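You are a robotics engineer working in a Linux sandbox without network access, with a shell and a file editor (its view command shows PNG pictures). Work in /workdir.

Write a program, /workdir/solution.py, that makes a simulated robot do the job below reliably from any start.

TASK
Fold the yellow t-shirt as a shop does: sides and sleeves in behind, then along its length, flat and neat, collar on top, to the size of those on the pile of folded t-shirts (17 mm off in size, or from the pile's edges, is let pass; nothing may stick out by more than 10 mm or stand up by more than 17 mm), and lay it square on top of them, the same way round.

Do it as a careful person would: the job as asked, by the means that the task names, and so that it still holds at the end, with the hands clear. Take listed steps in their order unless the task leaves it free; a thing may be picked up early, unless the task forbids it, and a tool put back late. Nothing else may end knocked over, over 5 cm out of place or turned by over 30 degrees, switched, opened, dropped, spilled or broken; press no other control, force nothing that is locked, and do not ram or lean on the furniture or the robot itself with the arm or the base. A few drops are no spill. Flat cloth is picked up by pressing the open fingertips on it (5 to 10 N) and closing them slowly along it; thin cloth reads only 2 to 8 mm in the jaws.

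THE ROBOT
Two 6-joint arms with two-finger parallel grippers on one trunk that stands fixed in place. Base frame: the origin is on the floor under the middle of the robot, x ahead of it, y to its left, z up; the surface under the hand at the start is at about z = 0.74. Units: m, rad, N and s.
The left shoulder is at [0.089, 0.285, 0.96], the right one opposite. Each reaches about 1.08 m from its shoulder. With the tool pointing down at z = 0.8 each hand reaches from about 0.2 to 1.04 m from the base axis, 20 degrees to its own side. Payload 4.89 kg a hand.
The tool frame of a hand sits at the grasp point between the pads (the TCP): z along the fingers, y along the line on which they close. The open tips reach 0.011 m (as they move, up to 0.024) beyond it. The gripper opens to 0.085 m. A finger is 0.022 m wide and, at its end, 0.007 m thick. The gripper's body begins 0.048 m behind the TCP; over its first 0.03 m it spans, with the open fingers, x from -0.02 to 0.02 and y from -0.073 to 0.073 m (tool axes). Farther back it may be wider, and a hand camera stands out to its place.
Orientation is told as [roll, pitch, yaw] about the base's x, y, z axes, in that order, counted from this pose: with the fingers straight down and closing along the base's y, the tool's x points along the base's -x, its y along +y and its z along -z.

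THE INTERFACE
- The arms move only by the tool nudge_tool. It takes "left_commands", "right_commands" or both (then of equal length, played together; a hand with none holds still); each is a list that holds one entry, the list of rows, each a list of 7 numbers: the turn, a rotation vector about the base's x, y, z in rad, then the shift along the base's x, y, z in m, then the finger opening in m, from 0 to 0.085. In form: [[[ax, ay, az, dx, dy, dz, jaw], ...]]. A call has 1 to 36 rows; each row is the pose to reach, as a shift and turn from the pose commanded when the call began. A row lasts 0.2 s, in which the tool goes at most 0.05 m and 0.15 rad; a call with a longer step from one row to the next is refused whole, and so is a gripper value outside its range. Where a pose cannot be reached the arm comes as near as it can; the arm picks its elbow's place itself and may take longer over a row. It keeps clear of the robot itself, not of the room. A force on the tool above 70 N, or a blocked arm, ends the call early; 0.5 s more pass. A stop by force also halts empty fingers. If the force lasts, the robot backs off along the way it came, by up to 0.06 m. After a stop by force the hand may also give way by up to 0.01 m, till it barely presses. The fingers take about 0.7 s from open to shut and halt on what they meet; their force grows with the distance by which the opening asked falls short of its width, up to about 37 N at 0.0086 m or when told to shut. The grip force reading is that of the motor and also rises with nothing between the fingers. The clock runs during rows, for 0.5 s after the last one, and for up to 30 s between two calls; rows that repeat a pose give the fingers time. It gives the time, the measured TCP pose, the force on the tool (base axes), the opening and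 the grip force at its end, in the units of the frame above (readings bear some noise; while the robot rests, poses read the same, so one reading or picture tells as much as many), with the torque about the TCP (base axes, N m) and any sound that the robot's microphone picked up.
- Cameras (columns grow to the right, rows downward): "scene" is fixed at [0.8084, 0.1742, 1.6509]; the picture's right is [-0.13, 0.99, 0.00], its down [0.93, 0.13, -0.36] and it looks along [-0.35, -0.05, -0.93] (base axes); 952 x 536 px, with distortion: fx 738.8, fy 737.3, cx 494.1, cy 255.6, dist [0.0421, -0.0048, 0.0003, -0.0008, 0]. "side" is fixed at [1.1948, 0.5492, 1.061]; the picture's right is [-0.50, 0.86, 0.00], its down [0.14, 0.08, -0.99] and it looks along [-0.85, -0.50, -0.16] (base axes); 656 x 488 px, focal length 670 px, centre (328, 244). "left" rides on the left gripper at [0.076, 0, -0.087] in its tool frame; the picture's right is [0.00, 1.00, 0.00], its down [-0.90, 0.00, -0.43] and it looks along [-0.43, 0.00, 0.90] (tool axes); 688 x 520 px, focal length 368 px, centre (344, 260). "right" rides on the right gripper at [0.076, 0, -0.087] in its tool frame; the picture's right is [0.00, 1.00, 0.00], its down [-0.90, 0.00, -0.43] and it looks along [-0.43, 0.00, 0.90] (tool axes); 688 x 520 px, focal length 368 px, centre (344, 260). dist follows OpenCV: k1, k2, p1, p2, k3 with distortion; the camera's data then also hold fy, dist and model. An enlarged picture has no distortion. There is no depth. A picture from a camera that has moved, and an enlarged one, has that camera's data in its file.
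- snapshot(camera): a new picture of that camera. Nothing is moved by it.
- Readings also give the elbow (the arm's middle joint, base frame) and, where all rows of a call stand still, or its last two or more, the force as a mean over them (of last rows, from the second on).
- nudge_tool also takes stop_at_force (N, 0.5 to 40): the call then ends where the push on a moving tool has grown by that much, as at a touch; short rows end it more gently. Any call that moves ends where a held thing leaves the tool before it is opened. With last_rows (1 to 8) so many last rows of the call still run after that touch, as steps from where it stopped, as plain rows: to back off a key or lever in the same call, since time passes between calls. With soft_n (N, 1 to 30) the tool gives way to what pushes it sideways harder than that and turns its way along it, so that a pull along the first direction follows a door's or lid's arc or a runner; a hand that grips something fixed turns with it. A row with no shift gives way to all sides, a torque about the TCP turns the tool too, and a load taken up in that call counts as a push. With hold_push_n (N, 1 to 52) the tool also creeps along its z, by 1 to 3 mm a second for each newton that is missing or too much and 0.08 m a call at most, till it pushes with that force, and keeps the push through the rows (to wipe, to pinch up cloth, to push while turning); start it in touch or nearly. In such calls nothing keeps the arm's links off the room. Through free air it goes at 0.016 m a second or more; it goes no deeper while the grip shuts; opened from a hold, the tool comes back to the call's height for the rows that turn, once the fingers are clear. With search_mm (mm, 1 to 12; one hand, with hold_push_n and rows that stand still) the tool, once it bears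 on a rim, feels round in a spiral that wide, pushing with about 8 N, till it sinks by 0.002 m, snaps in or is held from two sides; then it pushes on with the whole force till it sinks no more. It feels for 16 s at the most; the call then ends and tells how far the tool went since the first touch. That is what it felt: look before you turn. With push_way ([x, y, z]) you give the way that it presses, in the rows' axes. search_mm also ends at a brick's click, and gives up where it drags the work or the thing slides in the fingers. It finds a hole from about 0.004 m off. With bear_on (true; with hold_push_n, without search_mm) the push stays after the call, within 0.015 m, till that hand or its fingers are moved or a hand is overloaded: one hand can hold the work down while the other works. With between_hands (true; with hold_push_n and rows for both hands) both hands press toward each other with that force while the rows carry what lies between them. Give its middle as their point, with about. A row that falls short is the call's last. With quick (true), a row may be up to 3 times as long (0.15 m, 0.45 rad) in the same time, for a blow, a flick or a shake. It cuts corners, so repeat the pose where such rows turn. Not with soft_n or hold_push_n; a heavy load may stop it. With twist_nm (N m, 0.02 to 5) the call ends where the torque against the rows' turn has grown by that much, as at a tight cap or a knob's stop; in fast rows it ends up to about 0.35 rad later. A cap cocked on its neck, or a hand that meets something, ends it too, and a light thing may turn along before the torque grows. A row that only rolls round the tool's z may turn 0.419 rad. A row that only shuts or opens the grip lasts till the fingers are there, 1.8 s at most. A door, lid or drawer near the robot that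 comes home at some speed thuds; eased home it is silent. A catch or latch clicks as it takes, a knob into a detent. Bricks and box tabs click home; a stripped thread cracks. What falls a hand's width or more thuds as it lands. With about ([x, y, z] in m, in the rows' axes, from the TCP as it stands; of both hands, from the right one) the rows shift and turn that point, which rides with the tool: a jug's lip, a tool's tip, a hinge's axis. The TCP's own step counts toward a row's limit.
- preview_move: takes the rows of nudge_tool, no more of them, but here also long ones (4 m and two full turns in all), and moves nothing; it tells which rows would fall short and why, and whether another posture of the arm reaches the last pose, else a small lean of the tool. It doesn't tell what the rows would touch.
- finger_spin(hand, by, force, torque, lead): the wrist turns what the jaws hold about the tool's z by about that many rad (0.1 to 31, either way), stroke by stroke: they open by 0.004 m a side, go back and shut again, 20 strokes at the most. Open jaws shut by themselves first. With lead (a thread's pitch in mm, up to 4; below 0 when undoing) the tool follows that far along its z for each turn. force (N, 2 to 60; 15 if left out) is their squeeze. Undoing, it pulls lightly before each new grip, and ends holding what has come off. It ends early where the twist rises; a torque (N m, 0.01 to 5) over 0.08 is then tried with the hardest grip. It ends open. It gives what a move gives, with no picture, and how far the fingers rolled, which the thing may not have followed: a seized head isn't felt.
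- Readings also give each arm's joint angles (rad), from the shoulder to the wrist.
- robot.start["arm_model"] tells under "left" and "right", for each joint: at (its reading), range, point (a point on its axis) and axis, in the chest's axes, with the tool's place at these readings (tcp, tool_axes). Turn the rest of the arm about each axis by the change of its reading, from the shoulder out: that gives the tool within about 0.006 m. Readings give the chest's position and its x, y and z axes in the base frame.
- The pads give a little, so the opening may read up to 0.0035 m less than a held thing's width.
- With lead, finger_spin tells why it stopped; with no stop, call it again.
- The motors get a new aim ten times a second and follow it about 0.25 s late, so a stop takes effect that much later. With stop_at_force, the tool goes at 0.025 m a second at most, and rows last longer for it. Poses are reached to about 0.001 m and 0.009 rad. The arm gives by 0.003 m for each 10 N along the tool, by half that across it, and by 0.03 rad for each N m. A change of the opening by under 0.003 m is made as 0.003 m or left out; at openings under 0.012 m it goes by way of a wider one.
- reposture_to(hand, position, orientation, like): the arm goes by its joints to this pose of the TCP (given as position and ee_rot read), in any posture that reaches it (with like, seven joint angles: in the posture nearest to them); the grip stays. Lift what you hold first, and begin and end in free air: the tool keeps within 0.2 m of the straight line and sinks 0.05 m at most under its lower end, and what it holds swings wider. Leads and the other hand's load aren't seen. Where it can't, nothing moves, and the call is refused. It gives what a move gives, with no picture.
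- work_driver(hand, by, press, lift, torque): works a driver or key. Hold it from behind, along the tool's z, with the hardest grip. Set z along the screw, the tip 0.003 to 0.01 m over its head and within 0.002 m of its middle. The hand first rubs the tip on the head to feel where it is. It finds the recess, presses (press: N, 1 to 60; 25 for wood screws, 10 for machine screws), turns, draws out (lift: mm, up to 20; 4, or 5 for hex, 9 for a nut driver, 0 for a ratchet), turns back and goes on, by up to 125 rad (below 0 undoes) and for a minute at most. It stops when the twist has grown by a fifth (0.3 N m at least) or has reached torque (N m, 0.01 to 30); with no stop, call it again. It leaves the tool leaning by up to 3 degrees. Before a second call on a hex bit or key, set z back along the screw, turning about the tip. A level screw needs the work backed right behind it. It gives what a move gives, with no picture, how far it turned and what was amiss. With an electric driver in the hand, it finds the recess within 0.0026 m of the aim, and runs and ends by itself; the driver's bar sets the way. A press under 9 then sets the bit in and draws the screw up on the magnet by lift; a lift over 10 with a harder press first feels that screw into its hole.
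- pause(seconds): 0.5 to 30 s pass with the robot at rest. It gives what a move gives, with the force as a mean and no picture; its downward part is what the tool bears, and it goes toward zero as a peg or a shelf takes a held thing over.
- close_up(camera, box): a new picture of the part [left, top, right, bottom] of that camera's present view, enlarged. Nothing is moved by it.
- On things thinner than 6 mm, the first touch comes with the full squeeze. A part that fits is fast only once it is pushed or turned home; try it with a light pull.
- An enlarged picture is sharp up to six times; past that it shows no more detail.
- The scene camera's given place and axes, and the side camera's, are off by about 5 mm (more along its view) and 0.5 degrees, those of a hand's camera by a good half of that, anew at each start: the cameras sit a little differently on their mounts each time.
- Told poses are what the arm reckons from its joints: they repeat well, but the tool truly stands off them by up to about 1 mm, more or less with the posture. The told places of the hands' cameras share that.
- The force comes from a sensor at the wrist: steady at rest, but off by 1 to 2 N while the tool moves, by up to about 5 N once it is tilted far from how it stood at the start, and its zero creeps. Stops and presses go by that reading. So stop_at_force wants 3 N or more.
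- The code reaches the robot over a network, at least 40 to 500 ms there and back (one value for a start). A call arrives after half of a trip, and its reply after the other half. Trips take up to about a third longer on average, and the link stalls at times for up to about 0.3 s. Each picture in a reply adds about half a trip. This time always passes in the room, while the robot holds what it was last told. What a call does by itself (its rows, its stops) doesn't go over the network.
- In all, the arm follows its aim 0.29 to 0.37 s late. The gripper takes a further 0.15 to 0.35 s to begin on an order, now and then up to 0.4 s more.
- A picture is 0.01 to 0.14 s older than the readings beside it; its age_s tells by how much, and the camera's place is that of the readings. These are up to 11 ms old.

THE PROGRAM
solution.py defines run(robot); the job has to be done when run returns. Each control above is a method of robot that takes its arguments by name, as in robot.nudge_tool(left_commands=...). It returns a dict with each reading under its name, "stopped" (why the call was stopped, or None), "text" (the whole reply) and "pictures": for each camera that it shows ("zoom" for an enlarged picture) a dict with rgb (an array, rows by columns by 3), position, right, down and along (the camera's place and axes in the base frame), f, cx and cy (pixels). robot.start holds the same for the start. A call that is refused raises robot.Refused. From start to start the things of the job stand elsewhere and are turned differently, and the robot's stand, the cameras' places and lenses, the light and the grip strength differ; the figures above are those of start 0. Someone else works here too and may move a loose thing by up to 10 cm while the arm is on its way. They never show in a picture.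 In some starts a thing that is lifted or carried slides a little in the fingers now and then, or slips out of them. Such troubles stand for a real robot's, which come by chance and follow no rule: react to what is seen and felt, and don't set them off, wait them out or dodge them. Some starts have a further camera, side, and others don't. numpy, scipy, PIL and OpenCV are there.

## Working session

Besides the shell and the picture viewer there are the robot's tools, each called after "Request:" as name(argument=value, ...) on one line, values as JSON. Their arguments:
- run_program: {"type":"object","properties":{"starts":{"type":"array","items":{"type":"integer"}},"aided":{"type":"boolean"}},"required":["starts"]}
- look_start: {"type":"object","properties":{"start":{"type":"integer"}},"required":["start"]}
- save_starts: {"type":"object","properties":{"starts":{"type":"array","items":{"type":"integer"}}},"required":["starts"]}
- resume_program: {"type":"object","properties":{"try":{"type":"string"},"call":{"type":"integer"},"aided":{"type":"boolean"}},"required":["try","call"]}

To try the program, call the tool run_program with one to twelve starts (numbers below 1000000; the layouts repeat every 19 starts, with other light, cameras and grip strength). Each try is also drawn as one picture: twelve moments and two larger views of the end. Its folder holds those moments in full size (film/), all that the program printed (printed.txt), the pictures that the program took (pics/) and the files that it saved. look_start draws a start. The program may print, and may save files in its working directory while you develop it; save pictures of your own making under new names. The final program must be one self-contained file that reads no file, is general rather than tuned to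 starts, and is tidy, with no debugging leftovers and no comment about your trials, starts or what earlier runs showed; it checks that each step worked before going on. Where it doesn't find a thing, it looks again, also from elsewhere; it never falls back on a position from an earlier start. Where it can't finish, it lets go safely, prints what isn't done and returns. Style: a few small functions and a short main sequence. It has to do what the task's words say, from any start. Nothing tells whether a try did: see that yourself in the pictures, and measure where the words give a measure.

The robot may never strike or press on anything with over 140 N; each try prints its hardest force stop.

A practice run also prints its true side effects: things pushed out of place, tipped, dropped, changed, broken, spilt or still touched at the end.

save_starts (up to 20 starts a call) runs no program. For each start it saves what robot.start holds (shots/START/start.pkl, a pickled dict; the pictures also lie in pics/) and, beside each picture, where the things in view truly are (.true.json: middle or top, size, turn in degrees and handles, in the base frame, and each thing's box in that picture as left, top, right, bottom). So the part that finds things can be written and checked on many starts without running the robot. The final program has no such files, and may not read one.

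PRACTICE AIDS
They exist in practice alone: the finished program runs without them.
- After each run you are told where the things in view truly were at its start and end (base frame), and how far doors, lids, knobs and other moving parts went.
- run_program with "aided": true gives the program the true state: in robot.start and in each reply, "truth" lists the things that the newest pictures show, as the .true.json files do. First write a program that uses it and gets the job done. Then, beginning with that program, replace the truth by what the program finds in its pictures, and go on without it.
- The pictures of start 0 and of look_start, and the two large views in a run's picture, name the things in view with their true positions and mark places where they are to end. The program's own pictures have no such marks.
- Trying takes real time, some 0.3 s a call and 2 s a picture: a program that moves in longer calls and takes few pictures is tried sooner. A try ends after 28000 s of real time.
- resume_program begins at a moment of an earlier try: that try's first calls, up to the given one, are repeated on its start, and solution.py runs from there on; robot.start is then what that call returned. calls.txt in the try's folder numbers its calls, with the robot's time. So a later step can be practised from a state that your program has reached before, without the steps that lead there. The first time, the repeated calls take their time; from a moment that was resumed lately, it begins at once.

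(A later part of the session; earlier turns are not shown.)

```bash
cd /workdir; sed -n 420,900p main.py
```

```text
    for slack in (0.015, 0.01, 0.007, 0.005, 0.004, 0.004, 0.006):
        points, normals = neck + up * PATTERN.points, up * PATTERN.normals
        distance, nearest = patch.tree.query(space(points))
        met = np.exp(-(distance / slack) ** 2 / 2) * (dot(normals, patch.normals[nearest]) > 0.85)
        slopes = np.c_[normals.real, normals.imag, dot(1j * (points - neck), normals)]
        weighted = slopes.T * met * weight
        dx, dy, turn = np.linalg.solve(weighted @ slopes + np.diag([0.1, 0.1, 0.002]),
                                       weighted @ dot(patch.points[nearest] - points, normals))
        neck, up = neck + dx + 1j * dy, up * np.exp(1j * turn)
    return neck, up, met


def fit_pattern(patch):
    """The place of the flat pattern that explains most of a shirt's outline."""
    points, normals, guesses = patch.points[::4], patch.normals[::4], []
    for up in np.exp(1j * np.radians(np.arange(0, 360, 3))):
        i, j = np.nonzero(dot(normals[:, None], up * PATTERN.normals) > 0.95)
        chest = points[i] - up * (PATTERN.points[j] + 0.15) - patch.centre
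        votes = gaussian_filter(np.histogram2d(chest.real, chest.imag, 100, [[-0.25, 0.25]] * 2, weights=PATTERN.weight[j])[0], 1)
        row, column = np.unravel_index(votes.argmax(), votes.shape)
        guesses.append((votes.max(), patch.centre + 0.005 * complex(row - 49.5, column - 49.5) + 0.15 * up, up))
    peaks = [g for k, g in enumerate(guesses) if g[0] >= max(guesses[k - 1][0], guesses[(k + 1) % len(guesses)][0])]
    fits = [settle_pattern(patch, neck, up) for _, neck, up in sorted(peaks, key=lambda g: -g[0])[:12]]
    return max(fits, key=lambda fit: fit[2] @ PATTERN.weight)


def fit_collar(patch, neck, up):
    """The collar near a given place: where it is, its direction, and how well the outline follows it on its worse side."""
    neck, up, met = settle_pattern(patch, neck, up, PATTERN.weight * COLLAR)
    return SimpleNamespace(place=neck, up=up, match=min(met[COLLAR & (PATTERN.side == side)].mean() for side in (1, -1)))


def stitching(view, grid, patch):
    """How clearly a line of stitches runs beside each point of the outline."""
    light = np.log(1 + view[..., :2].sum(2).astype(np.float32))
    places = patch.points[:, None] - np.arange(0.001, 0.024, 0.001) * patch.normals[:, None]
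    rows, columns = (((places - grid[0, 0]) / (end - grid[0, 0])).real.astype(np.float32) for end in (grid[1, 0], grid[0, 1]))
    band = cv2.remap(light, columns, rows, cv2.INTER_LINEAR)
    valley = np.minimum(np.minimum(band[:, :-6], band[:, 6:]) - band[:, 3:-3], 0.12)
    return gaussian_filter1d(maximum_filter1d(valley, 3, axis=1), 8, axis=0, mode="wrap").max(1)


class Shirt:
    """The yellow shirt in a view from above; one that was seen before is followed from where it lay."""

    def __init__(self, view, grid, patch, before=None):
        self.patch, self.points, self.normals, self.centre = patch, patch.points, patch.normals, patch.centre
        self.neck, self.up, self.met = settle_pattern(patch, before.neck, before.up) if before else fit_pattern(patch)
        self.match, self.collar = self.met @ PATTERN.weight, fit_collar(patch, self.neck, self.up)
        self.hem_corners = {side: self.points[dot(self.points, self.up * (-1 + 0.8j * side)).argmax()] for side in (1, -1)}
        self.stitched, self.face_up = stitching(view, grid, patch), find_print(view, grid, patch) is not None

    def unevenness(self):
        """How far the shirt is from lying flat and straight; up to 1 it is fit to be folded."""
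        spine, hem = self.collar.place - sum(self.hem_corners.values()) / 2, self.hem_corners[1] - self.hem_corners[-1]
        outline = (self.points - self.collar.place) / unit(spine)
        waists = [np.ptp(np.r_[0, outline.imag[np.abs(outline.real + down) < 0.004]]) for down in (0.25, 0.33)]
        return max((1 - self.collar.match) / 0.6, self.dent(1) / 0.018, self.dent(-1) / 0.018, (0.14 - self.patch.area) / 0.01, (0.3 - abs(hem)) / 0.045,
                   abs(abs(spine) - 0.418) / 0.02, np.abs(np.subtract(waists, 0.303)).max() / 0.016,
                   np.abs(np.angle([self.collar.up / spine, hem / (1j * spine)])).max() / 0.12)

    def dent(self, side):
        """How far the collar's tip on one side falls short of its place, as it does where the shoulder is turned over."""
        outline = (self.points - self.neck) / self.up
        return -np.where(np.abs(outline.imag - 0.06 * side) < 0.03, outline.real, -1).max()

    def place(self, local, side=1):
        return self.neck + self.up * mirrored(local, side)

    def edge_near(self, place):
        return self.points[np.abs(self.points - place).argmin()]

    def corners(self):
        """The outline's corners as (place, outward normal, merit); sharp and hemmed ones count most."""
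        bulge = dot(2 * self.points - np.roll(self.points, 25) - np.roll(self.points, -25), self.normals)
        merit = bulge + np.minimum(0.13, 1.6 * maximum_filter1d(self.stitched, 41, mode="wrap"))
        found = (bulge > 0.008) & (bulge == maximum_filter1d(bulge, 41, mode="wrap"))
        return list(zip(self.points[found], self.normals[found], merit[found]))


class Box:
    """The box round something folded; its own places count up (real) and sideways (imaginary) from its centre."""

    def __init__(self, patch, up):
        for slack in (0.6, 0.4, 0.3):
            slants = [np.angle(patch.normals / (up * edge)) for edge in (1j, -1j, -1)]
            facing = [np.abs(slant) < max(slack, np.sort(np.abs(slant))[20]) for slant in slants]
            up = up * np.exp(1j * np.dot([0.4, 0.4, 0.2], [slant[chosen].mean() for slant, chosen in zip(slants, facing)]))
        points = patch.points / up
        left, right, bottom = np.median(points.imag[facing[0]]), np.median(points.imag[facing[1]]), np.median(points.real[facing[2]])
        self.up, top = up, points.real.max()
        self.centre = self.up * complex(top + bottom, left + right) / 2
        self.length, self.width, self.patch = top - bottom, left - right, patch
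        self.outline = (patch.points - self.centre) / self.up

    def place(self, local):
        return self.centre + self.up * local

    def distance(self, places):
        local = (places - self.centre) / self.up
        return np.hypot(np.maximum(0, np.abs(local.real) - self.length / 2), np.maximum(0, np.abs(local.imag) - self.width / 2))

    def edge_toward(self, direction, start=0j):
        """Where a ray from one of its own places leaves the outline."""
        seen = (self.outline - start) / direction
        return self.patch.points[np.where(np.abs(seen.imag) < 0.004, seen.real, -1).argmax()]

    def sticks_out(self):
        return max(np.abs(self.outline.imag).max() - self.width / 2, -self.outline.real.min() - self.length / 2)


class Bundle(Box):
    """The folded shirt in a view from above; its collar is at the end that lies farthest from the print."""

    def __init__(self, view, grid, patch):
        printed = find_print(view, grid, patch)
        self.face_up = printed is not None
        super().__init__(patch, min(patch.axis * 1j ** np.arange(4), key=lambda up: dot(printed - patch.centre, up)) if self.face_up else patch.axis)


# ---------------------------------------------------------------- looking about

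SHADED_RIM = 0.006  # the rounded rim of a folded shirt is too dark to show its colour


def rest_pose(arms, hand):
    """A pose beside the table from which the hand is out of the way."""
    table = arms.table
    choices = [pose(BASE[hand] + 0.42 * np.exp(1j * a), 0.32, a, jaw=OPEN) for a in SIDE[hand] * np.arange(-0.6, 0.7, 0.1)]
    wall = [TABLE_DEPTH - (table.local(plane(posture(hand, q)[2])).imag + RADII).max() for q in choices]
    return choices[max(k for k, room in enumerate(wall) if room >= min(0.06, max(wall)))]


def detours(start, goals, rest):
    """Ways for both hands from start to goals, from plain ones to ever more devious ones."""
    yield {h: [start[h], goals[h]] for h in HANDS}
    for h in HANDS:
        yield {h: [start[h], goals[h]], OTHER[h]: [start[OTHER[h]], start[OTHER[h]], goals[OTHER[h]]]}
    yield {h: [start[h], rest[h], goals[h]] for h in HANDS}
    chance = np.random.default_rng(0)
    for _ in range(150):
        way = {}
        for h in HANDS:
            aside = [moved(q, 0.08 * (unit(plane(q) - plane(ends[OTHER[h]])) + complex(*chance.normal(size=2))), chance.uniform(0, 0.12))
                     for q, ends in ((start[h], start), (goals[h], goals))]
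            way[h] = [aside[0], (*aside, rest[h])[chance.integers(3)], aside[1], goals[h]]
        yield way


def free_way(arms, goals, height=0.2):
    """The room on a good way of empty hands to poses, and that way; a hand that has no goal goes to rest."""
    rest = {h: rest_pose(arms, h) for h in HANDS}
    goals = {**rest, **goals}
    raised = {h: moved(arms.aim[h], rise=max(0.0, min(height, goals[h][2]) - arms.aim[h][2])) for h in HANDS}
    enough = min(0.035, clearance(arms.pose, arms.table), arms.room({h: [goals[h]] for h in HANDS}, goals)) - 0.005
    tried = []
    for way in detours(raised, goals, rest):
        tried.append((arms.room(way), way))
        if tried[-1][0] > enough:
            break
    return max(tried, key=lambda t: t[0])


def travel(arms, goals, height=0.2):
    arms.move(free_way(arms, goals, height)[1])


def nearest_hand(place):
    return min(HANDS, key=lambda h: abs(place - BASE[h]))


def survey(arms, leans):
    """Pictures from above the free end of the table, looking along it."""
    table, pictures = arms.table, []
    for lean in leans:
        travel(arms, {"right": pose(table.place(0.22 + 0.28j), 0.40, np.angle(table.along), lean * table.along, OPEN)})
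        pictures.append(arms.picture("right"))
    return pictures


def look_down_on(arms, place, aside=0.0):
    """A picture of a place, from as nearly above it as the nearer hand can get."""
    hand = nearest_hand(place)
    leans, turns = np.array(list(product(np.arange(-0.19, 0.9, 0.02), (0, 0.3, -0.3, 0.6, -0.6)))).T
    ways, tips = unit(place - BASE[hand]) * np.exp(1j * turns), (0.076 - 0.1115j + 0.46j * np.exp(0.19j)) * np.exp(1j * leans)
    poses = pose(place + (tips.real + 1j * aside) * ways, tips.imag, np.angle(ways), leans * ways, OPEN)
    room = clearances({hand: poses, OTHER[hand]: np.tile(rest_pose(arms, OTHER[hand]), (len(poses), 1))}, arms.table)
    stretch = np.maximum(0, posture(hand, poses)[0] - ARM_SPAN + 0.02)
    travel(arms, {hand: poses[np.argmin(leans + np.abs(turns) + 100 * (np.maximum(0, 0.035 - room) + stretch))]})
    return arms.picture(hand)


def see_yellow(arms, height):
    """The view, its grid and the yellow patch in it; a small patch is looked at from above it."""
    grid = arms.table.place(np.add.outer(np.arange(1.0, -0.1, -0.001), 1j * np.arange(-0.08, 0.72, 0.001)))
    for leans in ((-0.35, 0.2), (-0.6, 0.0, 0.55)):
        pictures = survey(arms, leans)
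        patch = largest_patch(is_yellow(top_view(pictures, grid, height)), grid)
        if patch and patch.area > 0.01:
            if patch.area < 0.06:
                pictures.append(look_down_on(arms, patch.centre))
            view = top_view(pictures, grid, height)
            return view, grid, largest_patch(is_yellow(view), grid)
    raise Unable("the yellow t-shirt is not to be seen")


def see_shirt(arms, before=None):
    return Shirt(*see_yellow(arms, 0.003), before)


def see_bundle(arms):
    return Bundle(*see_yellow(arms, 0.018))


def find_pile(arms):
    """Roughly where the pile is, with the tints of its top and of the bare table."""
    grid = arms.table.place(np.add.outer(np.arange(0.1, 1.2, 0.004), 1j * np.arange(0.02, 0.68, 0.004)))
    in_reach = np.minimum(*(np.abs(grid - BASE[h]) for h in HANDS)) < 1.08
    for lean in (0.55, 0.3, 0.75, 0.0):
        view = top_view(survey(arms, [lean]), grid, 0.03)
        tint, seen = tints(view), view.any(2) & in_reach
        bare = median(tint[seen])
        coloured = seen & (np.abs(tint - bare) > 0.25) & ~is_yellow(view)
        patch = largest_patch(cv2.morphologyEx(coloured.astype(np.uint8), cv2.MORPH_OPEN, np.ones((7, 7))), grid)
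        if patch and patch.area > 0.02:
            return patch.centre, median(tint[patch.filled]), bare
    raise Unable("the pile is not to be seen")


def see_pile(arms):
    """The box round the pile's top shirt, its collar up, and the height at which two views of its top agree."""
    centre, colour, bare = find_pile(arms)
    pictures = [look_down_on(arms, centre, aside) for aside in (-0.05, 0.05)]
    grid = centre + np.add.outer(np.arange(-0.22, 0.22, 0.001), 1j * np.arange(-0.22, 0.22, 0.001))
    middle = grid[150:-150, 150:-150]
    height = min(np.arange(0.01, 0.13, 0.002),
                 key=lambda h: np.abs(np.subtract(*(tints(top_view([p], middle, h)) for p in pictures))).mean())
    view = top_view(pictures, grid, height - 0.002)
    alike, light = np.abs(tints(view) - colour) < 0.5 * abs(bare - colour), view.sum(2)
    patch = alike.any() and largest_patch(alike & (light > 0.55 * np.median(light[alike])), grid)
    if not patch or patch.area < 0.02:
        raise Setback("the pile is not where it was")
    notch = {up: np.abs(patch.points - patch.centre - up * dot(patch.points - patch.centre, up).max()).min() for up in (patch.axis, -patch.axis)}
    pile = Box(patch, max(notch, key=notch.get))
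    pile.length, pile.width, pile.height = pile.length + 2 * SHADED_RIM, pile.width + 2 * SHADED_RIM, height
    return pile


# ---------------------------------------------------------------- gripping

def fingertip_shortfall(opening):
    return FINGERTIP - np.interp(opening, [0, 0.02, 0.04, 0.06, 0.085], [0.0245, 0.0247, 0.023, 0.0193, 0.011])


def strain(hand, places, easy):
    """A cost that grows as places get hard to reach."""
    distance = np.abs(places - BASE[hand])
    return (np.maximum(0, distance - easy) / 0.12) ** 2 + 400 * np.maximum(0, distance - 1.01) + 30 * np.maximum(0, 0.27 - distance)


def easiest(arms, options):
    """Of options (cost, paths, ...), the easiest that has room, if any; a hand without a path rests."""
    def effort(option):
        return option[0] + sum(strain(h, plane(np.array(p)), 0.7).max() + 0.05 * abs(posture(h, p)[1]).max() for h, p in option[1].items())

    rest = {h: rest_pose(arms, h) for h in HANDS}
    paths = {h: [option[1].get(h, [rest[h]]) for option in options] for h in HANDS}
    stages = [{h: np.reshape([p[round(t * (len(p) - 1))] for p in paths[h]], (-1, 7)) for h in HANDS} for t in (0, 1, 0.7, 0.35)]
    for option in sorted((options[k] for k in roomy(stages, arms.table)), key=effort)[:40]:
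        above = {h: moved(p[0], rise=0.11) for h, p in option[1].items()}
        if arms.room({h: p + [moved(p[-1], rise=0.09)] for h, p in option[1].items()}, {**rest, **above}) > 0.02:
            if all(free_way(arms, {h: moved(p[k], rise=0.11) for h, p in option[1].items()})[0] > 0.017 for k in (0, -1)):
                return option
    return None


def edge_grips(hand, edge, outward, bite, tilt=0j, gap=0.009, slant=0.05):
    """Poses with one open finger just outside an edge of the cloth and one, a little higher, pressing on it.

    Far out the hand leans along its pads, for which it may have to turn a little against the edge.
    """
    opening = bite + gap
    for twist in (0, 0.25, -0.25, 0.5, -0.5):
        closing = outward * np.exp(1j * twist)
        place = edge - (bite - opening / 2) * closing
        pads = 1j * closing * np.sign(dot(1j * closing, place - BASE[hand]))
        q = within_reach(hand, pose(place, 0.0, np.angle(pads), pads * dot(tilt, pads) - slant * closing, opening), pads)[0]
        if length(q[4:6]) < 0.7 and posture(hand, q)[0] <= ARM_SPAN:
            q[2] = 0.009 * abs(tool_frames(q)[1][0, 2, 0]) + (slant - 0.05) * opening / 2 - fingertip_shortfall(opening) - 0.0005
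            grips = [np.r_[q[:3], yaw_of(hand, place, ahead), q[4:]] for ahead in (pads, -pads)]
            return sorted(grips, key=lambda grip: abs(posture(hand, grip)[1][0]))
    return []


def closing_rows(grip, outward):
    """Poses that shut the fingers along the cloth, the inner finger staying where it is."""
    closing = 1j * np.exp(1j * grip[3])
    inward = -closing * np.sign(dot(closing, outward))
    return [moved(grip, inward * (grip[6] - w) / 2, fingertip_shortfall(grip[6]) - fingertip_shortfall(w), w)
            for w in np.r_[np.linspace(grip[6], 0.013, 5)[1:], 0, 0]]


def scooping_rows(hand, edge, outward, ahead, bite):
    """Poses that shut the fingers on a thick edge, the outer one scraping the table, the inner one standing on the cloth."""
    rows = []
    for opening in np.r_[np.linspace(bite + 0.012, 0.013, 6), 0.0105, 0.009]:
        tilt = np.arcsin(0.008 / (opening + 0.007))
        closing, fingers = space(-outward * np.cos(tilt), np.sin(tilt)), space(-outward * np.sin(tilt), -np.cos(tilt))
        tip = space(edge - bite * outward, 0.006) + fingertip_shortfall(opening) * fingers - opening / 2 * closing
        rows.append(pose(plane(tip), tip[2], yaw_of(hand, edge, ahead), -tilt * outward, opening * (opening > 0.012)))
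    pads = ahead * np.sign(dot(ahead, edge - BASE[hand]))
    lean = length(within_reach(hand, rows, pads) - rows).max()
    return [q + pose(0j, 0.009 * np.sin(lean), 0.0, lean * pads) for q in rows]


def pinch(arms, grips, closing):
    """Presses the open fingertips on the cloth, shuts them and makes sure that they hold it."""
    travel(arms, {h: moved(q, rise=0.11) for h, q in grips.items()})
    arms.move({h: [moved(q, rise=0.008), q] for h, q in grips.items()}, speed=[0.035, 0.005])
    arms.play(closing)
    if not all(arms.holds(h) for h in grips):
        raise Setback("a pinch came up empty")


def let_go(arms, away):
    """Opens the hands and draws them off the cloth."""
    arms.play({h: [moved(arms.pose[h], rise=0.01 * abs(tool_frames(arms.pose[h])[1][0, 2, 1]), jaw=0.02)] for h in away})
    ways = [{h: [moved(arms.aim[h], part * shift, 0.008), moved(arms.aim[h], 1.2 * part * shift, 0.09) * [1, 1, 1, 1, lean, lean, 1]]
             for h, shift in away.items()} for part in (1, 0.5, 0, -0.5) for lean in (1, 0.5, 0)]
    arms.move(max(ways, key=lambda way: min(0.015, arms.room(way))), speed=[0.02, 0.04])


def put_down(arms):
    """Lowers whatever the hands may hold over the table and lets it go."""
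    shut = [h for h in HANDS if arms.pose[h][6] < 0.01]
    high = [h for h in shut if arms.pose[h][2] > 0.1 and arms.holds(h)]
    if high:
        middle = np.mean([arms.table.local(plane(arms.pose[h])) for h in high])
        shift = arms.table.place(complex(*np.clip([middle.real, middle.imag], 0.15, 0.35))) - arms.table.place(middle)
        with suppress(Setback):
            arms.move({h: [moved(arms.aim[h], shift), moved(arms.aim[h], shift, 0.06 - arms.aim[h][2])] for h in high})
    if shut:
        with suppress(Setback):
            let_go(arms, {h: 0j for h in shut})


@contextmanager
def recovering(arms):
    """Ends a step that meets a setback with the cloth put down."""
    try:
        yield
    except Setback as setback:
        print("Setback:", setback)
        put_down(arms)


def resting(hand, place, pads, level, opening):
    """The pose in which both open fingertips rest on a level, leaning along their pads as far as it takes."""
    q = within_reach(hand, pose(place, level + 0.02, yaw_of(hand, place, pads), jaw=opening), pads * np.sign(dot(pads, place - BASE[hand])))[0]
    q[2] = level + np.abs(tool_frames(q)[1][0, 2]) @ [0.011, 0.007 + opening / 2, -fingertip_shortfall(opening)]
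    return q


def shovel(arms, places, heights, way, opening, speeds):
    """Moves both open fingertips, pointing a given way, through heights over places."""
    options = []
    for hand, lean in product(HANDS, (0.55, 0.8, 0.3)):
        tips = np.add(heights, 0.011 * np.sin(lean) - fingertip_shortfall(opening) * np.cos(lean))
        path = list(pose(places, tips, np.unwrap(yaw_of(hand, places, -way)), lean * way, opening))
        options.append((3 * abs(lean - 0.6) + 20 * length(within_reach(hand, path) - path).max(), {hand: path}))
    plan = easiest(arms, options)
    if not plan:
        raise Setback("a spot to push on is out of reach")
    (hand, path), = plan[1].items()
    travel(arms, {hand: moved(path[0], rise=0.11)})
    arms.move({hand: path}, [0.03, *speeds])
    lift_off(arms, hand)


def plan_press(arms, place, goal, along, level, turn=0.0, opening=0.08):
    """The easiest path, if any, for open fingertips in a row about along a direction to go from a place to a goal and to turn."""
    stations = [(place + t * (goal - place), t * turn) for t in np.linspace(0, 1, 3 + int(abs(turn) / 0.3))]
    options = []
    for hand, twist in product(HANDS, np.arange(8) * np.pi / 4):
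        path = [resting(hand, spot, 1j * along * np.exp(1j * (twist + angle)), level, opening) for spot, angle in stations]
        if np.abs(np.diff(np.array(path)[:, 3])).max() < 1:
            options.append((abs(np.sin(twist)) + 3 * length(np.array(path)[:, 4:6]).max(), {hand: path}))
    return easiest(arms, options)


def press(arms, plan, force):
    """Lowers the fingertips to the start of their path, or till they bear on something; gives the hand and the rest of the path."""
    if not plan:
        raise Setback("a spot to press on is out of reach")
    (hand, path), = plan[1].items()
    travel(arms, {hand: moved(path[0], rise=0.06)}, path[0][2] + 0.06)
    arms.move({hand: [moved(path[0], rise=0.025), path[0]]}, [0.02, 0.005], stop_at_force=force)
    return hand, [moved(q, rise=arms.aim[hand][2] - path[0][2]) for q in path[1:]]


def lift_off(arms, hand):
    """Lifts the open fingertips; the robot may stop them on the way, taking what they rested on for a lost load."""
    with suppress(Setback):
        arms.move({hand: [moved(arms.aim[hand], rise=0.08)]}, 0.02)


def pat(arms, place, along, level):
    """Presses cloth flat with the open fingertips."""
    lift_off(arms, press(arms, plan_press(arms, place, place, along, level, opening=0.05), 5)[0])


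def slide(arms, plan, force=4):
    """Slides something flat along under the open fingertips."""
    hand, path = press(arms, plan, 3)
    pushing = dict(hold_push_n=force, push_way=[0, 0, -1])
    if force > 5:
        arms.play({hand: [arms.aim[hand]] * 6}, **pushing)
        path = [moved(q, rise=arms.aim[hand][2] - path[0][2]) for q in path]
    arms.move({hand: path}, 0.025, **pushing)
    lift_off(arms, hand)


# ---------------------------------------------------------------- spreading the shirt out

def lay_choices(table, pile, hold):
    """Costs, ends, directions and lines of the hands for dragging a hanging shirt out flat, the best first."""
    ends = table.place(np.add.outer(np.arange(0.0, 0.6, 0.02), 1j * np.arange(0.05, 0.6, 0.02))).reshape(-1, 1)
    across = np.exp(1j * np.radians(np.arange(15, 166, 5)))
    if hold.body is None:
        across, forward = np.r_[across, across], np.r_[1j * across, -1j * across]
    else:
        forward = 1j * across * np.sign(dot(1j * hold.across, hold.body))
    cost = (np.angle(across / hold.across) / 1.5) ** 2 + (np.angle(across / 1j) / 1.2) ** 4 + 0 * ends.real
    for h in HANDS:
        end = ends + SIDE[h] * hold.half * across
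        begin = end - (hold.drop + 0.05) * forward
        cost += strain(h, end, 0.88) + 0.5 * strain(h, begin, 0.8) + 2 * strain(h, end - hold.drop * forward, 0.82)
        cost += (np.maximum(0, np.maximum(table.local(begin).imag, table.local(end).imag) - 0.54 + 0.15 * hold.splay) / 0.03) ** 2
        cost += (np.maximum(0, 0.27 - begin.real) / 0.03) ** 2
        cost += 2 * hold.splay * (np.clip(np.abs(end + 0.14 * forward - BASE[h]) - 0.88, 0, 0.15) / 0.05) ** 2
        for spot in hold.next_grips:
            cost += np.minimum(1.5, strain(h, ends + spot.real * forward + SIDE[h] * spot.imag * across, 0.86))
    free = table.local(pile.patch.points).real.min() - 0.01
    for corner, side in product(hold.footprint, (1, -1)):
        spot = table.local(ends + forward * mirrored(corner, side))
        for margin in (spot.real, spot.imag, TABLE_DEPTH - 0.1 - spot.imag, free - spot.real):
            cost += (np.maximum(0, 0.04 - margin) / 0.025) ** 2
    i, j = np.unravel_index(np.argsort(cost, axis=None)[:1200], cost.shape)
    return cost[i, j], ends[i, 0], forward[j], across[j]


def lay_paths(plan, grips, half):
    """Paths that lift the gripped cloth, and that drag it out along the table."""
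    lift, drag, forward, across = {}, {}, plan.forward, plan.turned
    middle, begin = np.mean([plane(q) for q in grips.values()]), plan.end - (plan.drop + 0.05) * forward
    for h, q in grips.items():
        yaw = q[3] + np.angle(across / plan.across)
        if plan.splay:
            yaw += np.angle((np.exp(1j * yaw) / forward) ** 2) / 2
        finish, tilt = plan.end + SIDE[h] * half * across, -SIDE[h] * plan.tilt * across
        top = pose(begin + SIDE[h] * half * across, plan.drop + 0.04, yaw, -SIDE[h] * max(plan.tilt, 0.7 * plan.splay) * across)
        lift[h] = [moved(q, rise=0.05, jaw=0)]
        for t in (0.25, 0.5, 0.75, 1):
            place = middle + t * (begin - middle) + SIDE[h] * half * plan.across * (across / plan.across) ** t
            lift[h].append(lift[h][0] + t * (top - lift[h][0]))
            lift[h][-1][..., :3] = space(place, 0.05 + (plan.drop - 0.01) * t ** 0.6)
        splay = plan.splay * SIDE[h] * np.sign(dot(across, 1j * forward))
        trailing = -forward * np.exp(1j * splay)
        drag[h] = [moved(top, 0.02 * forward, -0.04), pose(finish - 0.09 * forward, 0.08, yaw + 0.7 * splay, tilt + 0.3 * trailing),
                   pose(finish, 0.012, yaw + splay, tilt + 0.55 * trailing)]
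    return lift, drag


def lay_ways(arms, pile, edge, hold, extra_tilt):
    """Safe ways for the hands to take their edges (place, outward normal) and lay the shirt out by them."""
    line = edge["left"][0] - edge["right"][0]
    plan = SimpleNamespace(across=unit(line), outwards={h: edge[h][1] for h in HANDS}, **hold)
    plan.body = -sum(plan.outwards.values()) if plan.splay else None
    plan.tilt, near = np.clip(3 * (0.15 - abs(line) / 2), 0, 0.25) + extra_tilt, min(plan.half, abs(line) / 2)
    options = [dict(zip(HANDS, grips)) for grips in product(*(edge_grips(h, *edge[h], plan.bite, -SIDE[h] * plan.tilt * plan.across) for h in HANDS))]
    options = [grips for grips in options if clearance(grips, arms.table) > 0.02]
```

```bash
cd /workdir; sed -n 900,1500p main.py
```

```text
    options = [grips for grips in options if clearance(grips, arms.table) > 0.02]
    costs, *choices = lay_choices(arms.table, pile, plan) if options else [None]
    for plan.grips in options:
        plan.end, plan.forward, plan.turned = choices
        lift, drag = lay_paths(plan, plan.grips, near)[0], lay_paths(plan, plan.grips, plan.half)[1]
        for k in roomy([{h: (lift[h] + drag[h])[k] for h in HANDS} for k in (-1, 4, 2, -2)], arms.table)[:100:11]:
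            plan.end, plan.forward, plan.turned = (choice[k] for choice in choices)
            lift, drag = lay_paths(plan, plan.grips, near)
            if all(arms.room({h: lift[h] + path[h] for h in HANDS}, plan.grips) > 0.02 for path in (drag, lay_paths(plan, plan.grips, plan.half)[1])):
                yield SimpleNamespace(cost=costs[k] + 5 * extra_tilt + sum(strain(h, edge[h][0], 0.88) for h in HANDS), **vars(plan))
                break


def plan_lay(arms, pile, edges, hold):
    """The cheapest safe way, if any, to lay the shirt out by two edges."""
    plans = []
    for extra_tilt, pair in product((0.0, 0.3), (edges, edges[::-1])):
        if not plans or not extra_tilt or min(plan.cost for plan in plans) > 4:
            plans += lay_ways(arms, pile, dict(zip(HANDS, pair)), hold, extra_tilt)
    return min(plans, key=lambda plan: plan.cost, default=None)


def lay_out(arms, plan):
    """Takes the shirt in both hands, pulls it taut and drags it out flat."""
    def half_apart():
        return abs(plane(arms.pose["left"]) - plane(arms.pose["right"])) / 2

    pinch(arms, plan.grips, {h: closing_rows(plan.grips[h], plan.outwards[h]) for h in HANDS})
    held = dict(arms.pose)
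    arms.move(lay_paths(plan, held, min(plan.half, half_apart()))[0])
    half = half_apart()
    if plan.half > half + 0.003:
        taut = arms.move({h: path[-1:] for h, path in lay_paths(plan, held, plan.half)[0].items()}, stop_at_force=3)
        half = half_apart() - 0.008 * taut
    drag = lay_paths(plan, held, half)[1]
    arms.move(drag)
    let_go(arms, {h: -0.035 * unit(plane(drag[h][-1][4:6])) for h in HANDS})


def by_shoulders(shirt, half):
    """A hold on the shoulders, as far out as they lie flat, for a lay that turns the shirt over."""
    line, out, edges = np.array([z for _, z in HALF_OUTLINE[3:8]]), np.arange(half, 0.135, -0.005), []
    for side in (1, -1):
        spots = shirt.place(np.interp(out, line.imag, line.real) + 1j * out, side)
        misses = [max(0.011, abs(shirt.edge_near(spot) - spot)) for spot in spots]
        edges.append((shirt.edge_near(spots[np.argmin(misses)]), shirt.up * np.exp(0.53j * side)))
    return edges, dict(half=half + 0.005, drop=0.35, bite=0.028, splay=0.53,
                       footprint=[z + 0.085 for z in (0.05j, CUFF_TOP, HEM_CORNER)] + [-0.375 + 0.08j] * int(shirt.face_up),
                       next_grips=[0.05 + 0.07j, -0.33 + 0.07j] if shirt.face_up else [])


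def by_corners(shirt, skip):
    """A hold on two good corners that lie far apart."""
    pairs = sorted(combinations(shirt.corners(), 2), key=lambda ab: -abs(ab[0][0] - ab[1][0]) - ab[0][2] - ab[1][2])
    edges = [corner[:2] for corner in pairs[skip % len(pairs)]]
    return edges, dict(half=0.24, drop=0.34, bite=0.026, splay=0.0, footprint=[0.24j, -0.33 + 0.12j], next_grips=[])


def turn_shoulder_out(arms, shirt):
    """Flips a shoulder that lies turned over back out; gives the shirt as it then lies."""
    for level in (0.005, 0.003):
        side = max((1, -1), key=shirt.dent)
        if shirt.face_up or shirt.patch.area < 0.125 or not 0.018 < shirt.dent(side) < 0.06:
            break
        edge, outward = shirt.edge_near(shirt.place(-0.04 + 0.075j, side)), shirt.up * np.exp(0.3j * side)
        shovel(arms, edge + outward * np.array([-0.065, -0.02, 0.03]), [level, level, 0.03], outward, 0.05, [0.015, 0.015])
        shirt = see_shirt(arms)
    return shirt


def better_place(arms, pile, shirt, edges, hold):
    """The cost, place and turn that would make the shirt easiest to take by a hold."""
    options = []
    for goal, turn in product(arms.table.place(np.array([0.22 + 0.22j, 0.26 + 0.28j])), np.radians(np.arange(-150, 181, 30))):
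        spin = np.exp(1j * turn)
        outline = arms.table.local(goal + (shirt.points - shirt.centre) * spin)
        plan = plan_lay(arms, pile, [(goal + (edge - shirt.centre) * spin, outward * spin) for edge, outward in edges], hold)
        if plan and min(outline.real.min(), outline.imag.min()) > -0.03:
            options.append((plan.cost + 10 + 3 * abs(turn), goal, turn))
    return min(options, key=lambda option: option[0], default=(np.inf, None, None))


def spread(arms, pile):
    """Lays the shirt out again and again till it lies flat on its face."""
    stuck = misses = 0
    for _ in range(16):
        with recovering(arms):
            shirt = turn_shoulder_out(arms, see_shirt(arms))
            if not shirt.face_up and shirt.unevenness() < 2.5:
                if shirt.unevenness() < 1 + 0.15 * misses:
                    return shirt
                misses += 1
            if shirt.match > 145 and stuck < 2:
                edges, hold = by_shoulders(shirt, (0.175, 0.16, 0.19)[misses % 3])
            else:
                edges, hold = by_corners(shirt, stuck // 2)
            plan = plan_lay(arms, pile, edges, hold)
            cost, stuck = plan.cost if plan else np.inf, stuck + 1
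            movable = cost > 15 and shirt.patch.area < 0.08 or not plan and stuck > 3
            other, goal, turn = better_place(arms, pile, shirt, edges, hold) if movable else (cost, None, None)
            if other < cost:
                slide(arms, plan_press(arms, shirt.centre, goal, shirt.up, 0.0, turn))
            elif plan:
                lay_out(arms, plan)
                stuck = 0
    raise Unable("the t-shirt does not come to lie flat")


# ---------------------------------------------------------------- folding

# The side creases lie this far inside the pile's width at the shoulders and at the hem; the last fold takes up some length.
SHOULDER_INSET, HEM_INSET, FOLD_ALLOWANCE = 0.002, 0.024, 0.015


def across_crease(place, crease, square):
    """Where a place lands when it is folded over a crease that runs square to a direction."""
    return place - 2 * dot(place - crease, square) * square


def fold_path(held, edge, outward, goal, landing, arch, lean):
    """The arc on which a held edge is turned onto its goal, the fingers leaning back to the crease, and their way off it."""
    square = unit(edge - goal)
    radius = dot(plane(held) - (edge + goal) / 2, square)
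    path = []
    for t in np.linspace(0, 1, 9)[1:]:
        step = moved(held, -radius * (1 - np.cos(np.pi * t)) * square, arch * radius * np.sin(np.pi * t) + landing * t ** 0.5, 0.0)
        turn = 2 * t * np.angle(square / outward)
        step[3] += turn
        step[4:6] += space(lean * t * outward * np.exp(1j * turn))[:2]
        path.append(step)
    return path + [moved(path[-1], -0.035 * square ** 2 / outward, 0.008)]


def plan_fold(arms, edges, landing, arch, bite):
    """The easiest way, if any, to fold one or two edges (place, outward normal, goal) over."""
    def ways(hand, edge, outward, goal, inward):
        return [(3 * tilt ** 2 + 4 * (0.65 - lean), [q] + fold_path(closing_rows(q, outward)[-1], edge, outward, goal, landing, arch, lean))
                for tilt in (0, 0.25, 0.45, 0.65) for q in edge_grips(hand, edge, outward, bite, tilt * inward) for lean in (0.65, 0.3, 0.0, -0.3)]

    options = []
    for hands in permutations(HANDS, len(edges)):
        held = dict(zip(hands, edges))
        across = unit(held["left"][0] - held["right"][0]) if len(edges) == 2 else None
        for way in product(*(ways(h, *held[h], -SIDE[h] * across if across else unit(BASE[h] - held[h][0])) for h in hands)):
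            costs, paths = zip(*way)
            options.append((sum(costs) + (np.angle((across or 1j) / 1j) / 1.3) ** 4, dict(zip(hands, paths)), held))
    return easiest(arms, options)


def fold(arms, plan):
    if not plan:
        raise Setback("a fold is out of reach")
    _, paths, held = plan
    pinch(arms, {h: path[0] for h, path in paths.items()}, {h: closing_rows(path[0], held[h][1]) for h, path in paths.items()})
    arms.move({h: path[1:-1] for h, path in paths.items()}, speed=0.04)
    let_go(arms, {h: plane(path[-1] - path[-2]) for h, path in paths.items()})


def loose_edges(shirt, side, crease, square, corner):
    """The cuff and the hem's corner of one side, as far as they still lie beyond the crease, with where they belong."""
    def edge_at(place):
        k = np.abs(shirt.points - place).argmin()
        facing = shirt.normals[np.arange(k - 12, k + 13) % len(shirt.points)].mean()
        return shirt.points[k], square * np.exp(1j * np.clip(np.angle(facing / square), -0.7, 0.7))

    beyond, down = dot(shirt.points - crease, square), dot(shirt.neck - shirt.points, shirt.up)
    edges = []
    if beyond[down < 0.25].max() > 0.06:
        flat = shirt.place(0.45 * CUFF_TOP + 0.55 * CUFF_BOTTOM, side)
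        cuff, outward = edge_at(flat)
        slack = np.clip(0.7 * dot(flat - cuff, square), -0.01, 0.018)
        edges.append((cuff, outward, across_crease(cuff + slack * square, crease, square)))
    tip = np.where(down > 0.33, beyond + 0.3 * down, -1).argmax()
    if beyond[tip] > 0.018:
        edges.append((*edge_at(shirt.points[tip] + 0.02 * shirt.up), across_crease(corner + 0.02 * shirt.up, crease, square)))
    return edges


def fold_sides(arms, shirt, pile):
    """Folds both sides with their sleeves onto the back, to the pile's width; gives the strip that is left."""
    hem, half = sum(shirt.hem_corners.values()) / 2, pile.width / 2 - SHOULDER_INSET
    for side in (1, -1):
        corner = shirt.hem_corners[side]
        for _ in range(4):
            up = unit(shirt.collar.place - hem)
            crease = shirt.collar.place + up * (-0.026 + 1j * side * half)
            square = 1j * side * unit(crease - hem - 1j * side * up * (pile.width / 2 - HEM_INSET))
            edges = loose_edges(shirt, side, crease + 0.004 * square, square, corner)
            if not edges:
                break
            with recovering(arms):
                plans = (plan_fold(arms, some, 0.016, 0.8, 0.018) for some in (edges, edges[:1]))
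                fold(arms, next(filter(None, plans), None))
            shirt = see_shirt(arms, shirt)
            if shirt.met[PATTERN.part == "neck"].mean() < 0.3:
                raise Setback("the t-shirt has shifted")
        outline = (shirt.points - shirt.collar.place) / up
        half += np.clip((half - outline.imag[np.abs(outline.real + 0.15) < 0.05].max()) / 2, -0.008, 0.008)
    strip = Box(shirt.patch, unit(shirt.collar.place - hem))
    if abs(strip.width - pile.width + 0.006) > 0.025 or strip.sticks_out() > 0.03:
        raise Setback("the sides do not lie folded in")
    return strip


def plan_length_fold(arms, centre, up, shoulders, crease):
    """A two-handed fold of a strip that lies, or were to lie, at a centre and with its collar a given way."""
    edges = [(centre + up * z, up, centre + up * across_crease(z, crease, 1)) for z in shoulders]
    grips, _, goals = arms.table.local(np.array(edges)).T
    overhang = -min(0, goals.real.min(), goals.imag.min())
    plan = overhang < 0.065 and grips.imag.min() > 0.005 and plan_fold(arms, edges, 0.025, 0.5, 0.036)
    return (plan[0] + 50 * overhang, *plan[1:]) if plan else None


def folding_place(arms, strip, pile, *shape):
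    """The cost and the place, if any, at which both hands fold the strip best, even if it ends up a little off."""
    def cost(centre, offs):
        plans = [plan_length_fold(arms, centre + 0.01 * off * strip.up, strip.up * np.exp(0.05 * off), *shape) for off in offs]
        return np.mean([plan[0] if plan else 14 for plan in plans]) + 4 * abs(centre - strip.centre)

    spots = arms.table.place(np.add.outer(np.arange(0.2, 0.43, 0.02), 1j * np.arange(0.09, 0.37, 0.03))).ravel()
    spots = [spot for spot in spots if pile.distance(spot + strip.up * strip.outline).min() > 0.03]
    best = sorted(spots, key=lambda spot: cost(spot, [0]))[:12]
    return min(((cost(spot, [0, 1j, -1j]), spot) for spot in best), key=lambda choice: choice[0], default=(np.inf, None))


def fold_or_move(arms, strip, pile, choosy):
    """Folds the strip's collar end over its hem, to the pile's length, or else slides it to where that goes better."""
    collar = fit_collar(strip.patch, strip.place(strip.length / 2), strip.up)
    shoulders = [(strip.edge_toward(1, 0.074j * side) - strip.centre) / strip.up for side in (1, -1)]
    crease = dot(collar.place - strip.centre, strip.up) - pile.length - FOLD_ALLOWANCE
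    plan = plan_length_fold(arms, strip.centre, strip.up, shoulders, crease)
    if not plan or choosy and plan[0] > 4:
        cost, goal = folding_place(arms, strip, pile, shoulders, crease)
        if cost < (plan[0] - 1.5 if plan else 14):
            return slide(arms, plan_press(arms, strip.centre, goal + 0.017 * unit(goal - strip.centre), strip.up, 0.0))
    return fold(arms, plan)


def is_folded(bundle, pile):
    return (bundle.face_up and bundle.sticks_out() < 0.025
            and abs(bundle.length - pile.length) < 0.04 and abs(bundle.width - pile.width) < 0.03)


def flaws(bundle, pile, slack=0.0):
    """What is amiss with the fold, given some slack for what towing and patting will still smooth out."""
    found = {"does not show its front": not bundle.face_up,
             "is not of the pile's size": max(abs(bundle.length - pile.length), abs(bundle.width - pile.width)) > SIZE_LIMIT,
             "has a part that sticks out": bundle.sticks_out() > STICK_OUT_LIMIT + slack,
             "has a part that stands up": bundle.stands_up > STAND_UP_LIMIT + 2 * slack}
    return [flaw for flaw, is_so in found.items() if is_so]


def look_over(arms, place, up, base):
    """The bundle near a place and on a base level, with its highest spot and how far that stands up."""
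    pictures = [look_down_on(arms, place, aside) for aside in (-0.05, 0.05)]
    grid = place + up * np.add.outer(np.arange(0.2, -0.2, -0.001), 1j * np.arange(0.2, -0.2, -0.001))
    view = top_view(pictures, grid, base + 0.017)
    patch = largest_patch(is_yellow(view), grid)
    if not patch or patch.area < 0.02:
        raise Setback("the t-shirt is not where it should be")
    bundle = Bundle(view, grid, patch)
    inner = cv2.erode(patch.filled.astype(np.uint8), np.ones((15, 15))) > 0
    heights = relief(pictures, grid, base + np.arange(0.0, 0.065, 0.0015))[inner]
    bundle.peak, bundle.stands_up = grid[inner][heights.argmax()], heights.max() - np.median(heights)
    return bundle


def fold_length(arms, strip, pile):
    """Folds the strip along its length; gives the bundle, which lies face up."""
    for attempt in range(6):
        with recovering(arms):
            fold_or_move(arms, strip, pile, attempt == 0)
        bundle = see_bundle(arms)
        if is_folded(bundle, pile):
            return look_over(arms, bundle.centre, bundle.up, 0.0)
        strip = Box(bundle.patch, strip.up)
        if strip.length < 0.38:
            break
    raise Setback("the collar end does not fold over")


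def make_bundle(arms, pile):
    """Spreads the shirt out and folds it, keeping the hands off the pile."""
    arms.table.obstacle = pile
    try:
        return fold_length(arms, fold_sides(arms, spread(arms, pile), pile), pile)
    finally:
        arms.table.obstacle = None


# ---------------------------------------------------------------- onto the pile

# The held fold's way up onto the pile: the part of the way that is still to go, and its height over the pile.
CLIMB = [(0.78, 0.046), (0.65, 0.076), (0.45, 0.094), (0.2, 0.094), (0.085, 0.071), (0.026, 0.046), (0.0, 0.024)]
BALANCE = -0.015  # the spot on the bundle by which it slides without turning


def far_side(table, pile):
    return 1j * pile.up * np.sign(dot(1j * pile.up, table.along))


def plan_tow(arms, edge, outward, end, pull, height):
    """The easiest way, if any, to take the bundle by its fold and to tow that to an end on top of the pile."""
    options = []
    for hand, ahead in product(HANDS, (1j * outward, -1j * outward)):
        closing = scooping_rows(hand, edge, outward, ahead, 0.022)
        yaw, run_up = closing[0][3] + np.angle(pull / outward), dot(end - edge, pull)
        climb = [pose(end - part * run_up * pull, height + above, yaw, -(0.1 + 0.3 * part) * pull) for part, above in CLIMB]
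        path = closing + [moved(closing[-1], 0.02 * outward, 0.015)] + climb
        awry = max(length(within_reach(hand, path) - path).max(), abs(dot(plane(closing[0][4:6]), ahead)))
        if awry < 0.3:
            options.append((5 * awry, {hand: path}, len(closing)))
    return easiest(arms, options)


def plan_shift(arms, bundle, goal, up):
    """A slide, if any, that takes the bundle to a goal and turns its collar a given way."""
    return plan_press(arms, bundle.place(BALANCE), goal + BALANCE * up, bundle.up, 0.006, np.angle(up / bundle.up))


def plan_stacking(arms, bundle, pile):
    """Where the pile has to come for a hand to tow the bundle onto it, where the bundle waits meanwhile, and its run-up."""
    def apart(a, b):
        return np.all((np.abs(dot(a - b, up)) > 0.245) | (np.abs(dot(a - b, side)) > 0.205))

    table, up, side, choices = arms.table, pile.up, far_side(arms.table, pile), []
    for nearer, forward, run_up, aside in product(np.arange(0, 0.4, 0.04), (0, 0.05, 0.1, 0.15), (0.31, 0.29, 0.27), (0, 0.09, 0.18, 0.27)):
        depot = pile.centre - nearer * side - forward * up
        start = depot + run_up * up
        wait = start - aside * (side + 0.12 * up)
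        clear = apart(wait, np.linspace(pile.centre, depot)) and apart(np.linspace(wait, start), depot)
        clear = clear and np.abs(np.linspace(bundle.centre, wait) - pile.centre).min() > min(0.3, abs(bundle.centre - pile.centre) - 0.01)
        on_table = table.local(depot).imag > min(0.13, table.local(pile.centre).imag - 0.001) and table.local(np.r_[start, wait]).imag.max() < 0.56
        reach = min(strain(h, start, 0.85) for h in HANDS)
        if clear and on_table and reach < 1.5:
            moves = 0.1 * np.count_nonzero([nearer + forward, nearer, forward, aside])
            choices.append((moves + nearer + forward + 0.2 * aside - 3 * run_up + 0.1 * reach, depot, wait, run_up))
    for _, depot, wait, run_up in sorted(choices, key=lambda choice: choice[0]):
        start, fold_end = depot + run_up * up, (0.006 - pile.length / 2) * up
        if (plan_tow(arms, start + fold_end + 0.015 * up, -up, depot + fold_end, -up, pile.height)
                and plan_shift(arms, bundle, wait, up) and plan_press(arms, wait, start, up, 0.006)):
            return depot, wait, run_up
    raise Unable("the pile is out of reach")


def draw_pile(arms, pile, depot):
    """Draws the pile nearer, pressing on it so firmly that its shirts keep together."""
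    near = -0.02 * far_side(arms.table, pile)
    slide(arms, plan_press(arms, pile.centre + near, depot + near, pile.up, pile.height - 0.002), 16)


def push_back(arms, pile, home, see):
    """Pushes the pile back to its place, the fingertips against the edge of its lowest shirt, looking anew after each push."""
    for _ in range(4):
        gap = home - pile.centre
        normal, half = max((far_side(arms.table, pile), pile.width / 2), (pile.up, pile.length / 2), key=lambda face: dot(gap, face[0]))
        if abs(gap) < 0.02 or dot(gap, normal) < 0.012:
            break
        way = normal * (1 + 1j * np.clip(np.tan(np.angle(gap / normal)), -0.35, 0.35))
        distance = dot(gap, normal)
        with recovering(arms):
            shovel(arms, pile.centre + way * (np.array([-0.04, 0, distance + 0.005, distance - 0.03]) - half), 0.002, normal, OPEN, [0.012, 0.02, 0.02])
            pile.centre += distance * way
        pile = see(pile)
    return pile


def tow(arms, bundle, pile):
    """Tows the bundle by its fold onto the pile that lies ahead of it."""
    edge = bundle.edge_toward(-1)
    end = pile.place(0.006 - bundle.length / 2)
    plan = plan_tow(arms, edge, -bundle.up, end, -pile.up, pile.height)
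    if not plan:
        raise Setback("the pile is out of reach from where the t-shirt lies")
    ((hand, path),), shut = plan[1].items(), plan[2]
    pinch(arms, {hand: path[0]}, {hand: path[1:shut]})
    arms.move({hand: path[shut:]}, 0.045)
    let_go(arms, {hand: -0.02 * pile.up})


def bring_onto(arms, pile):
    """Lines bundle and pile up within reach and tows the one onto the other; gives the pile, and whether that has worked."""
    plan = None
    for step in range(14):
        with recovering(arms):
            bundle = see_bundle(arms)
            if not pile.distance(bundle.centre):
                return pile, True
            if pile.distance(bundle.patch.points).min() > 0.005:
                pile = see_pile(arms)
            if not is_folded(bundle, pile):
                break
            depot, wait, run_up = plan or plan_stacking(arms, bundle, pile)
            slack, plan = 0.021 + 0.002 * step, None
            goal = pile.place(run_up) if abs(pile.centre - depot) < slack else wait
            if abs(goal - bundle.centre) + 0.1 * abs(np.angle(pile.up / bundle.up)) > slack:
                slide(arms, plan_shift(arms, bundle, goal, pile.up))
            elif goal == wait:
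                draw_pile(arms, pile, depot)
            else:
                tow(arms, bundle, pile)
            plan = depot, wait, run_up
    return pile, False


def see_stacked(arms, pile):
    return look_over(arms, pile.centre, pile.up, pile.height + 0.005)


def misfit(bundle, pile):
    """How far the bundle's corners are from the pile's, along or across it."""
    corners = np.array([1 + 1j, 1 - 1j, -1 + 1j, -1 - 1j]) / 2
    off = np.subtract(*(box.place(corners.real * box.length + 1j * corners.imag * box.width) for box in (bundle, pile))) / pile.up
    return max(np.abs(off.real).max(), np.abs(off.imag).max())


def lies_square(bundle, pile):
    """Whether the bundle lies the way the pile does and reaches to its edges all round."""
    outline = (bundle.patch.points - pile.centre) / pile.up
    ends = [dot(outline, way).max() - half for way, half in zip((1, 1j, -1, -1j), (pile.length / 2, pile.width / 2) * 2)]
    return np.abs(ends).max() < SIZE_LIMIT and abs(np.angle(bundle.up / pile.up)) < 0.14


def settle(arms, pile):
    """Pats the bundle on the pile flat and nudges it square; gives it as it then lies."""
    with recovering(arms):
        pat(arms, pile.place(0.026 - pile.length / 2), 1j * pile.up, pile.height + 0.006)
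    for step in range(8):
        bundle = see_stacked(arms, pile)
        off, turn = pile.centre - bundle.centre, np.angle(pile.up / bundle.up)
        if step > 3 and lies_square(bundle, pile) and bundle.stands_up < STAND_UP_LIMIT - 0.004:
            return bundle
        with recovering(arms):
            if misfit(bundle, pile) > 0.012 and (abs(off) > 0.008 or abs(turn) > 0.1):
                place = bundle.place(BALANCE)
                slide(arms, plan_press(arms, place, place + off + 0.005 * unit(off), bundle.up, pile.height + 0.008, 2 * turn * (abs(turn) > 0.1)))
            elif bundle.stands_up > 0.007:
                spot = (bundle.peak - bundle.centre) / bundle.up
                pat(arms, bundle.place(complex(np.clip(spot.real, -0.09, 0.075), np.clip(spot.imag, -0.07, 0.07))), pile.up, pile.height + 0.006)
            else:
                return bundle
    return see_stacked(arms, pile)


def stack(arms, place):
    """Lays the bundle square on the pile and leaves that in its place; gives the pile and what is amiss."""
    def follow(pile):
        top = see_stacked(arms, pile)
        pile.up = top.up / turn
        pile.centre = top.centre - offset * pile.up
        return pile

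    pile = see_pile(arms)
    home = place if abs(pile.centre - place) < 0.04 else pile.centre
    pile, landed = bring_onto(arms, pile)
    if not landed:
        push_back(arms, pile, home, lambda _: see_pile(arms))
        raise Setback("the folded t-shirt does not come onto the pile")
    bundle = settle(arms, pile)
    amiss = ["the t-shirt " + flaw for flaw in flaws(bundle, pile)] + ["the t-shirt does not lie square on the pile"] * (not lies_square(bundle, pile))
    offset, turn = (bundle.centre - pile.centre) / pile.up, bundle.up / pile.up
    pile = push_back(arms, pile, home, follow)
    if abs(pile.centre - home) > 0.045:
        raise Unable("the pile is not back in its place")
    return pile, amiss


def take_off(arms, pile):
    """Lifts the shirt off the pile by its chest and puts it down on the free part of the table."""
    for _ in range(3):
        with recovering(arms):
            spot = pile.place(0.03)
            hand = press(arms, plan_press(arms, spot, spot, pile.up, pile.height, opening=0.05), 7)[0]
            arms.play({hand: closing_rows(arms.aim[hand], 1j * np.exp(1j * arms.aim[hand][3]))})
            arms.move({hand: [moved(arms.aim[hand], rise=0.3)]})
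            put_down(arms)
        if pile.distance(see_bundle(arms).centre) > 0.05:
            return
    raise Unable("the t-shirt is not folded well and does not come off the pile")


# ---------------------------------------------------------------- the job

def do_job(arms):
    """Folds the shirt and stacks it, anew if that does not come out well."""
    place = None
    for chances_left in range(4, -1, -1):
        with recovering(arms):
            pile = see_pile(arms)
            place = place or pile.centre
            amiss = flaws(make_bundle(arms, pile), pile, 0.006)
            if amiss and chances_left:
                raise Setback("the fold " + " and ".join(amiss))
            pile, amiss = stack(arms, place)
            if not amiss:
                return
            if chances_left < 2:
                raise Unable("; ".join(amiss))
            take_off(arms, pile)
    raise Unable("the t-shirt does not come to lie folded on the pile")


def run(robot):
    arms = Arms(robot, Table([robot.start["pictures"][camera] for camera in ("scene", *HANDS)]))
    try:
        do_job(arms)
    except Unable as reason:
        print("Not done:", reason)
    with recovering(arms):
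        travel(arms, {})
```

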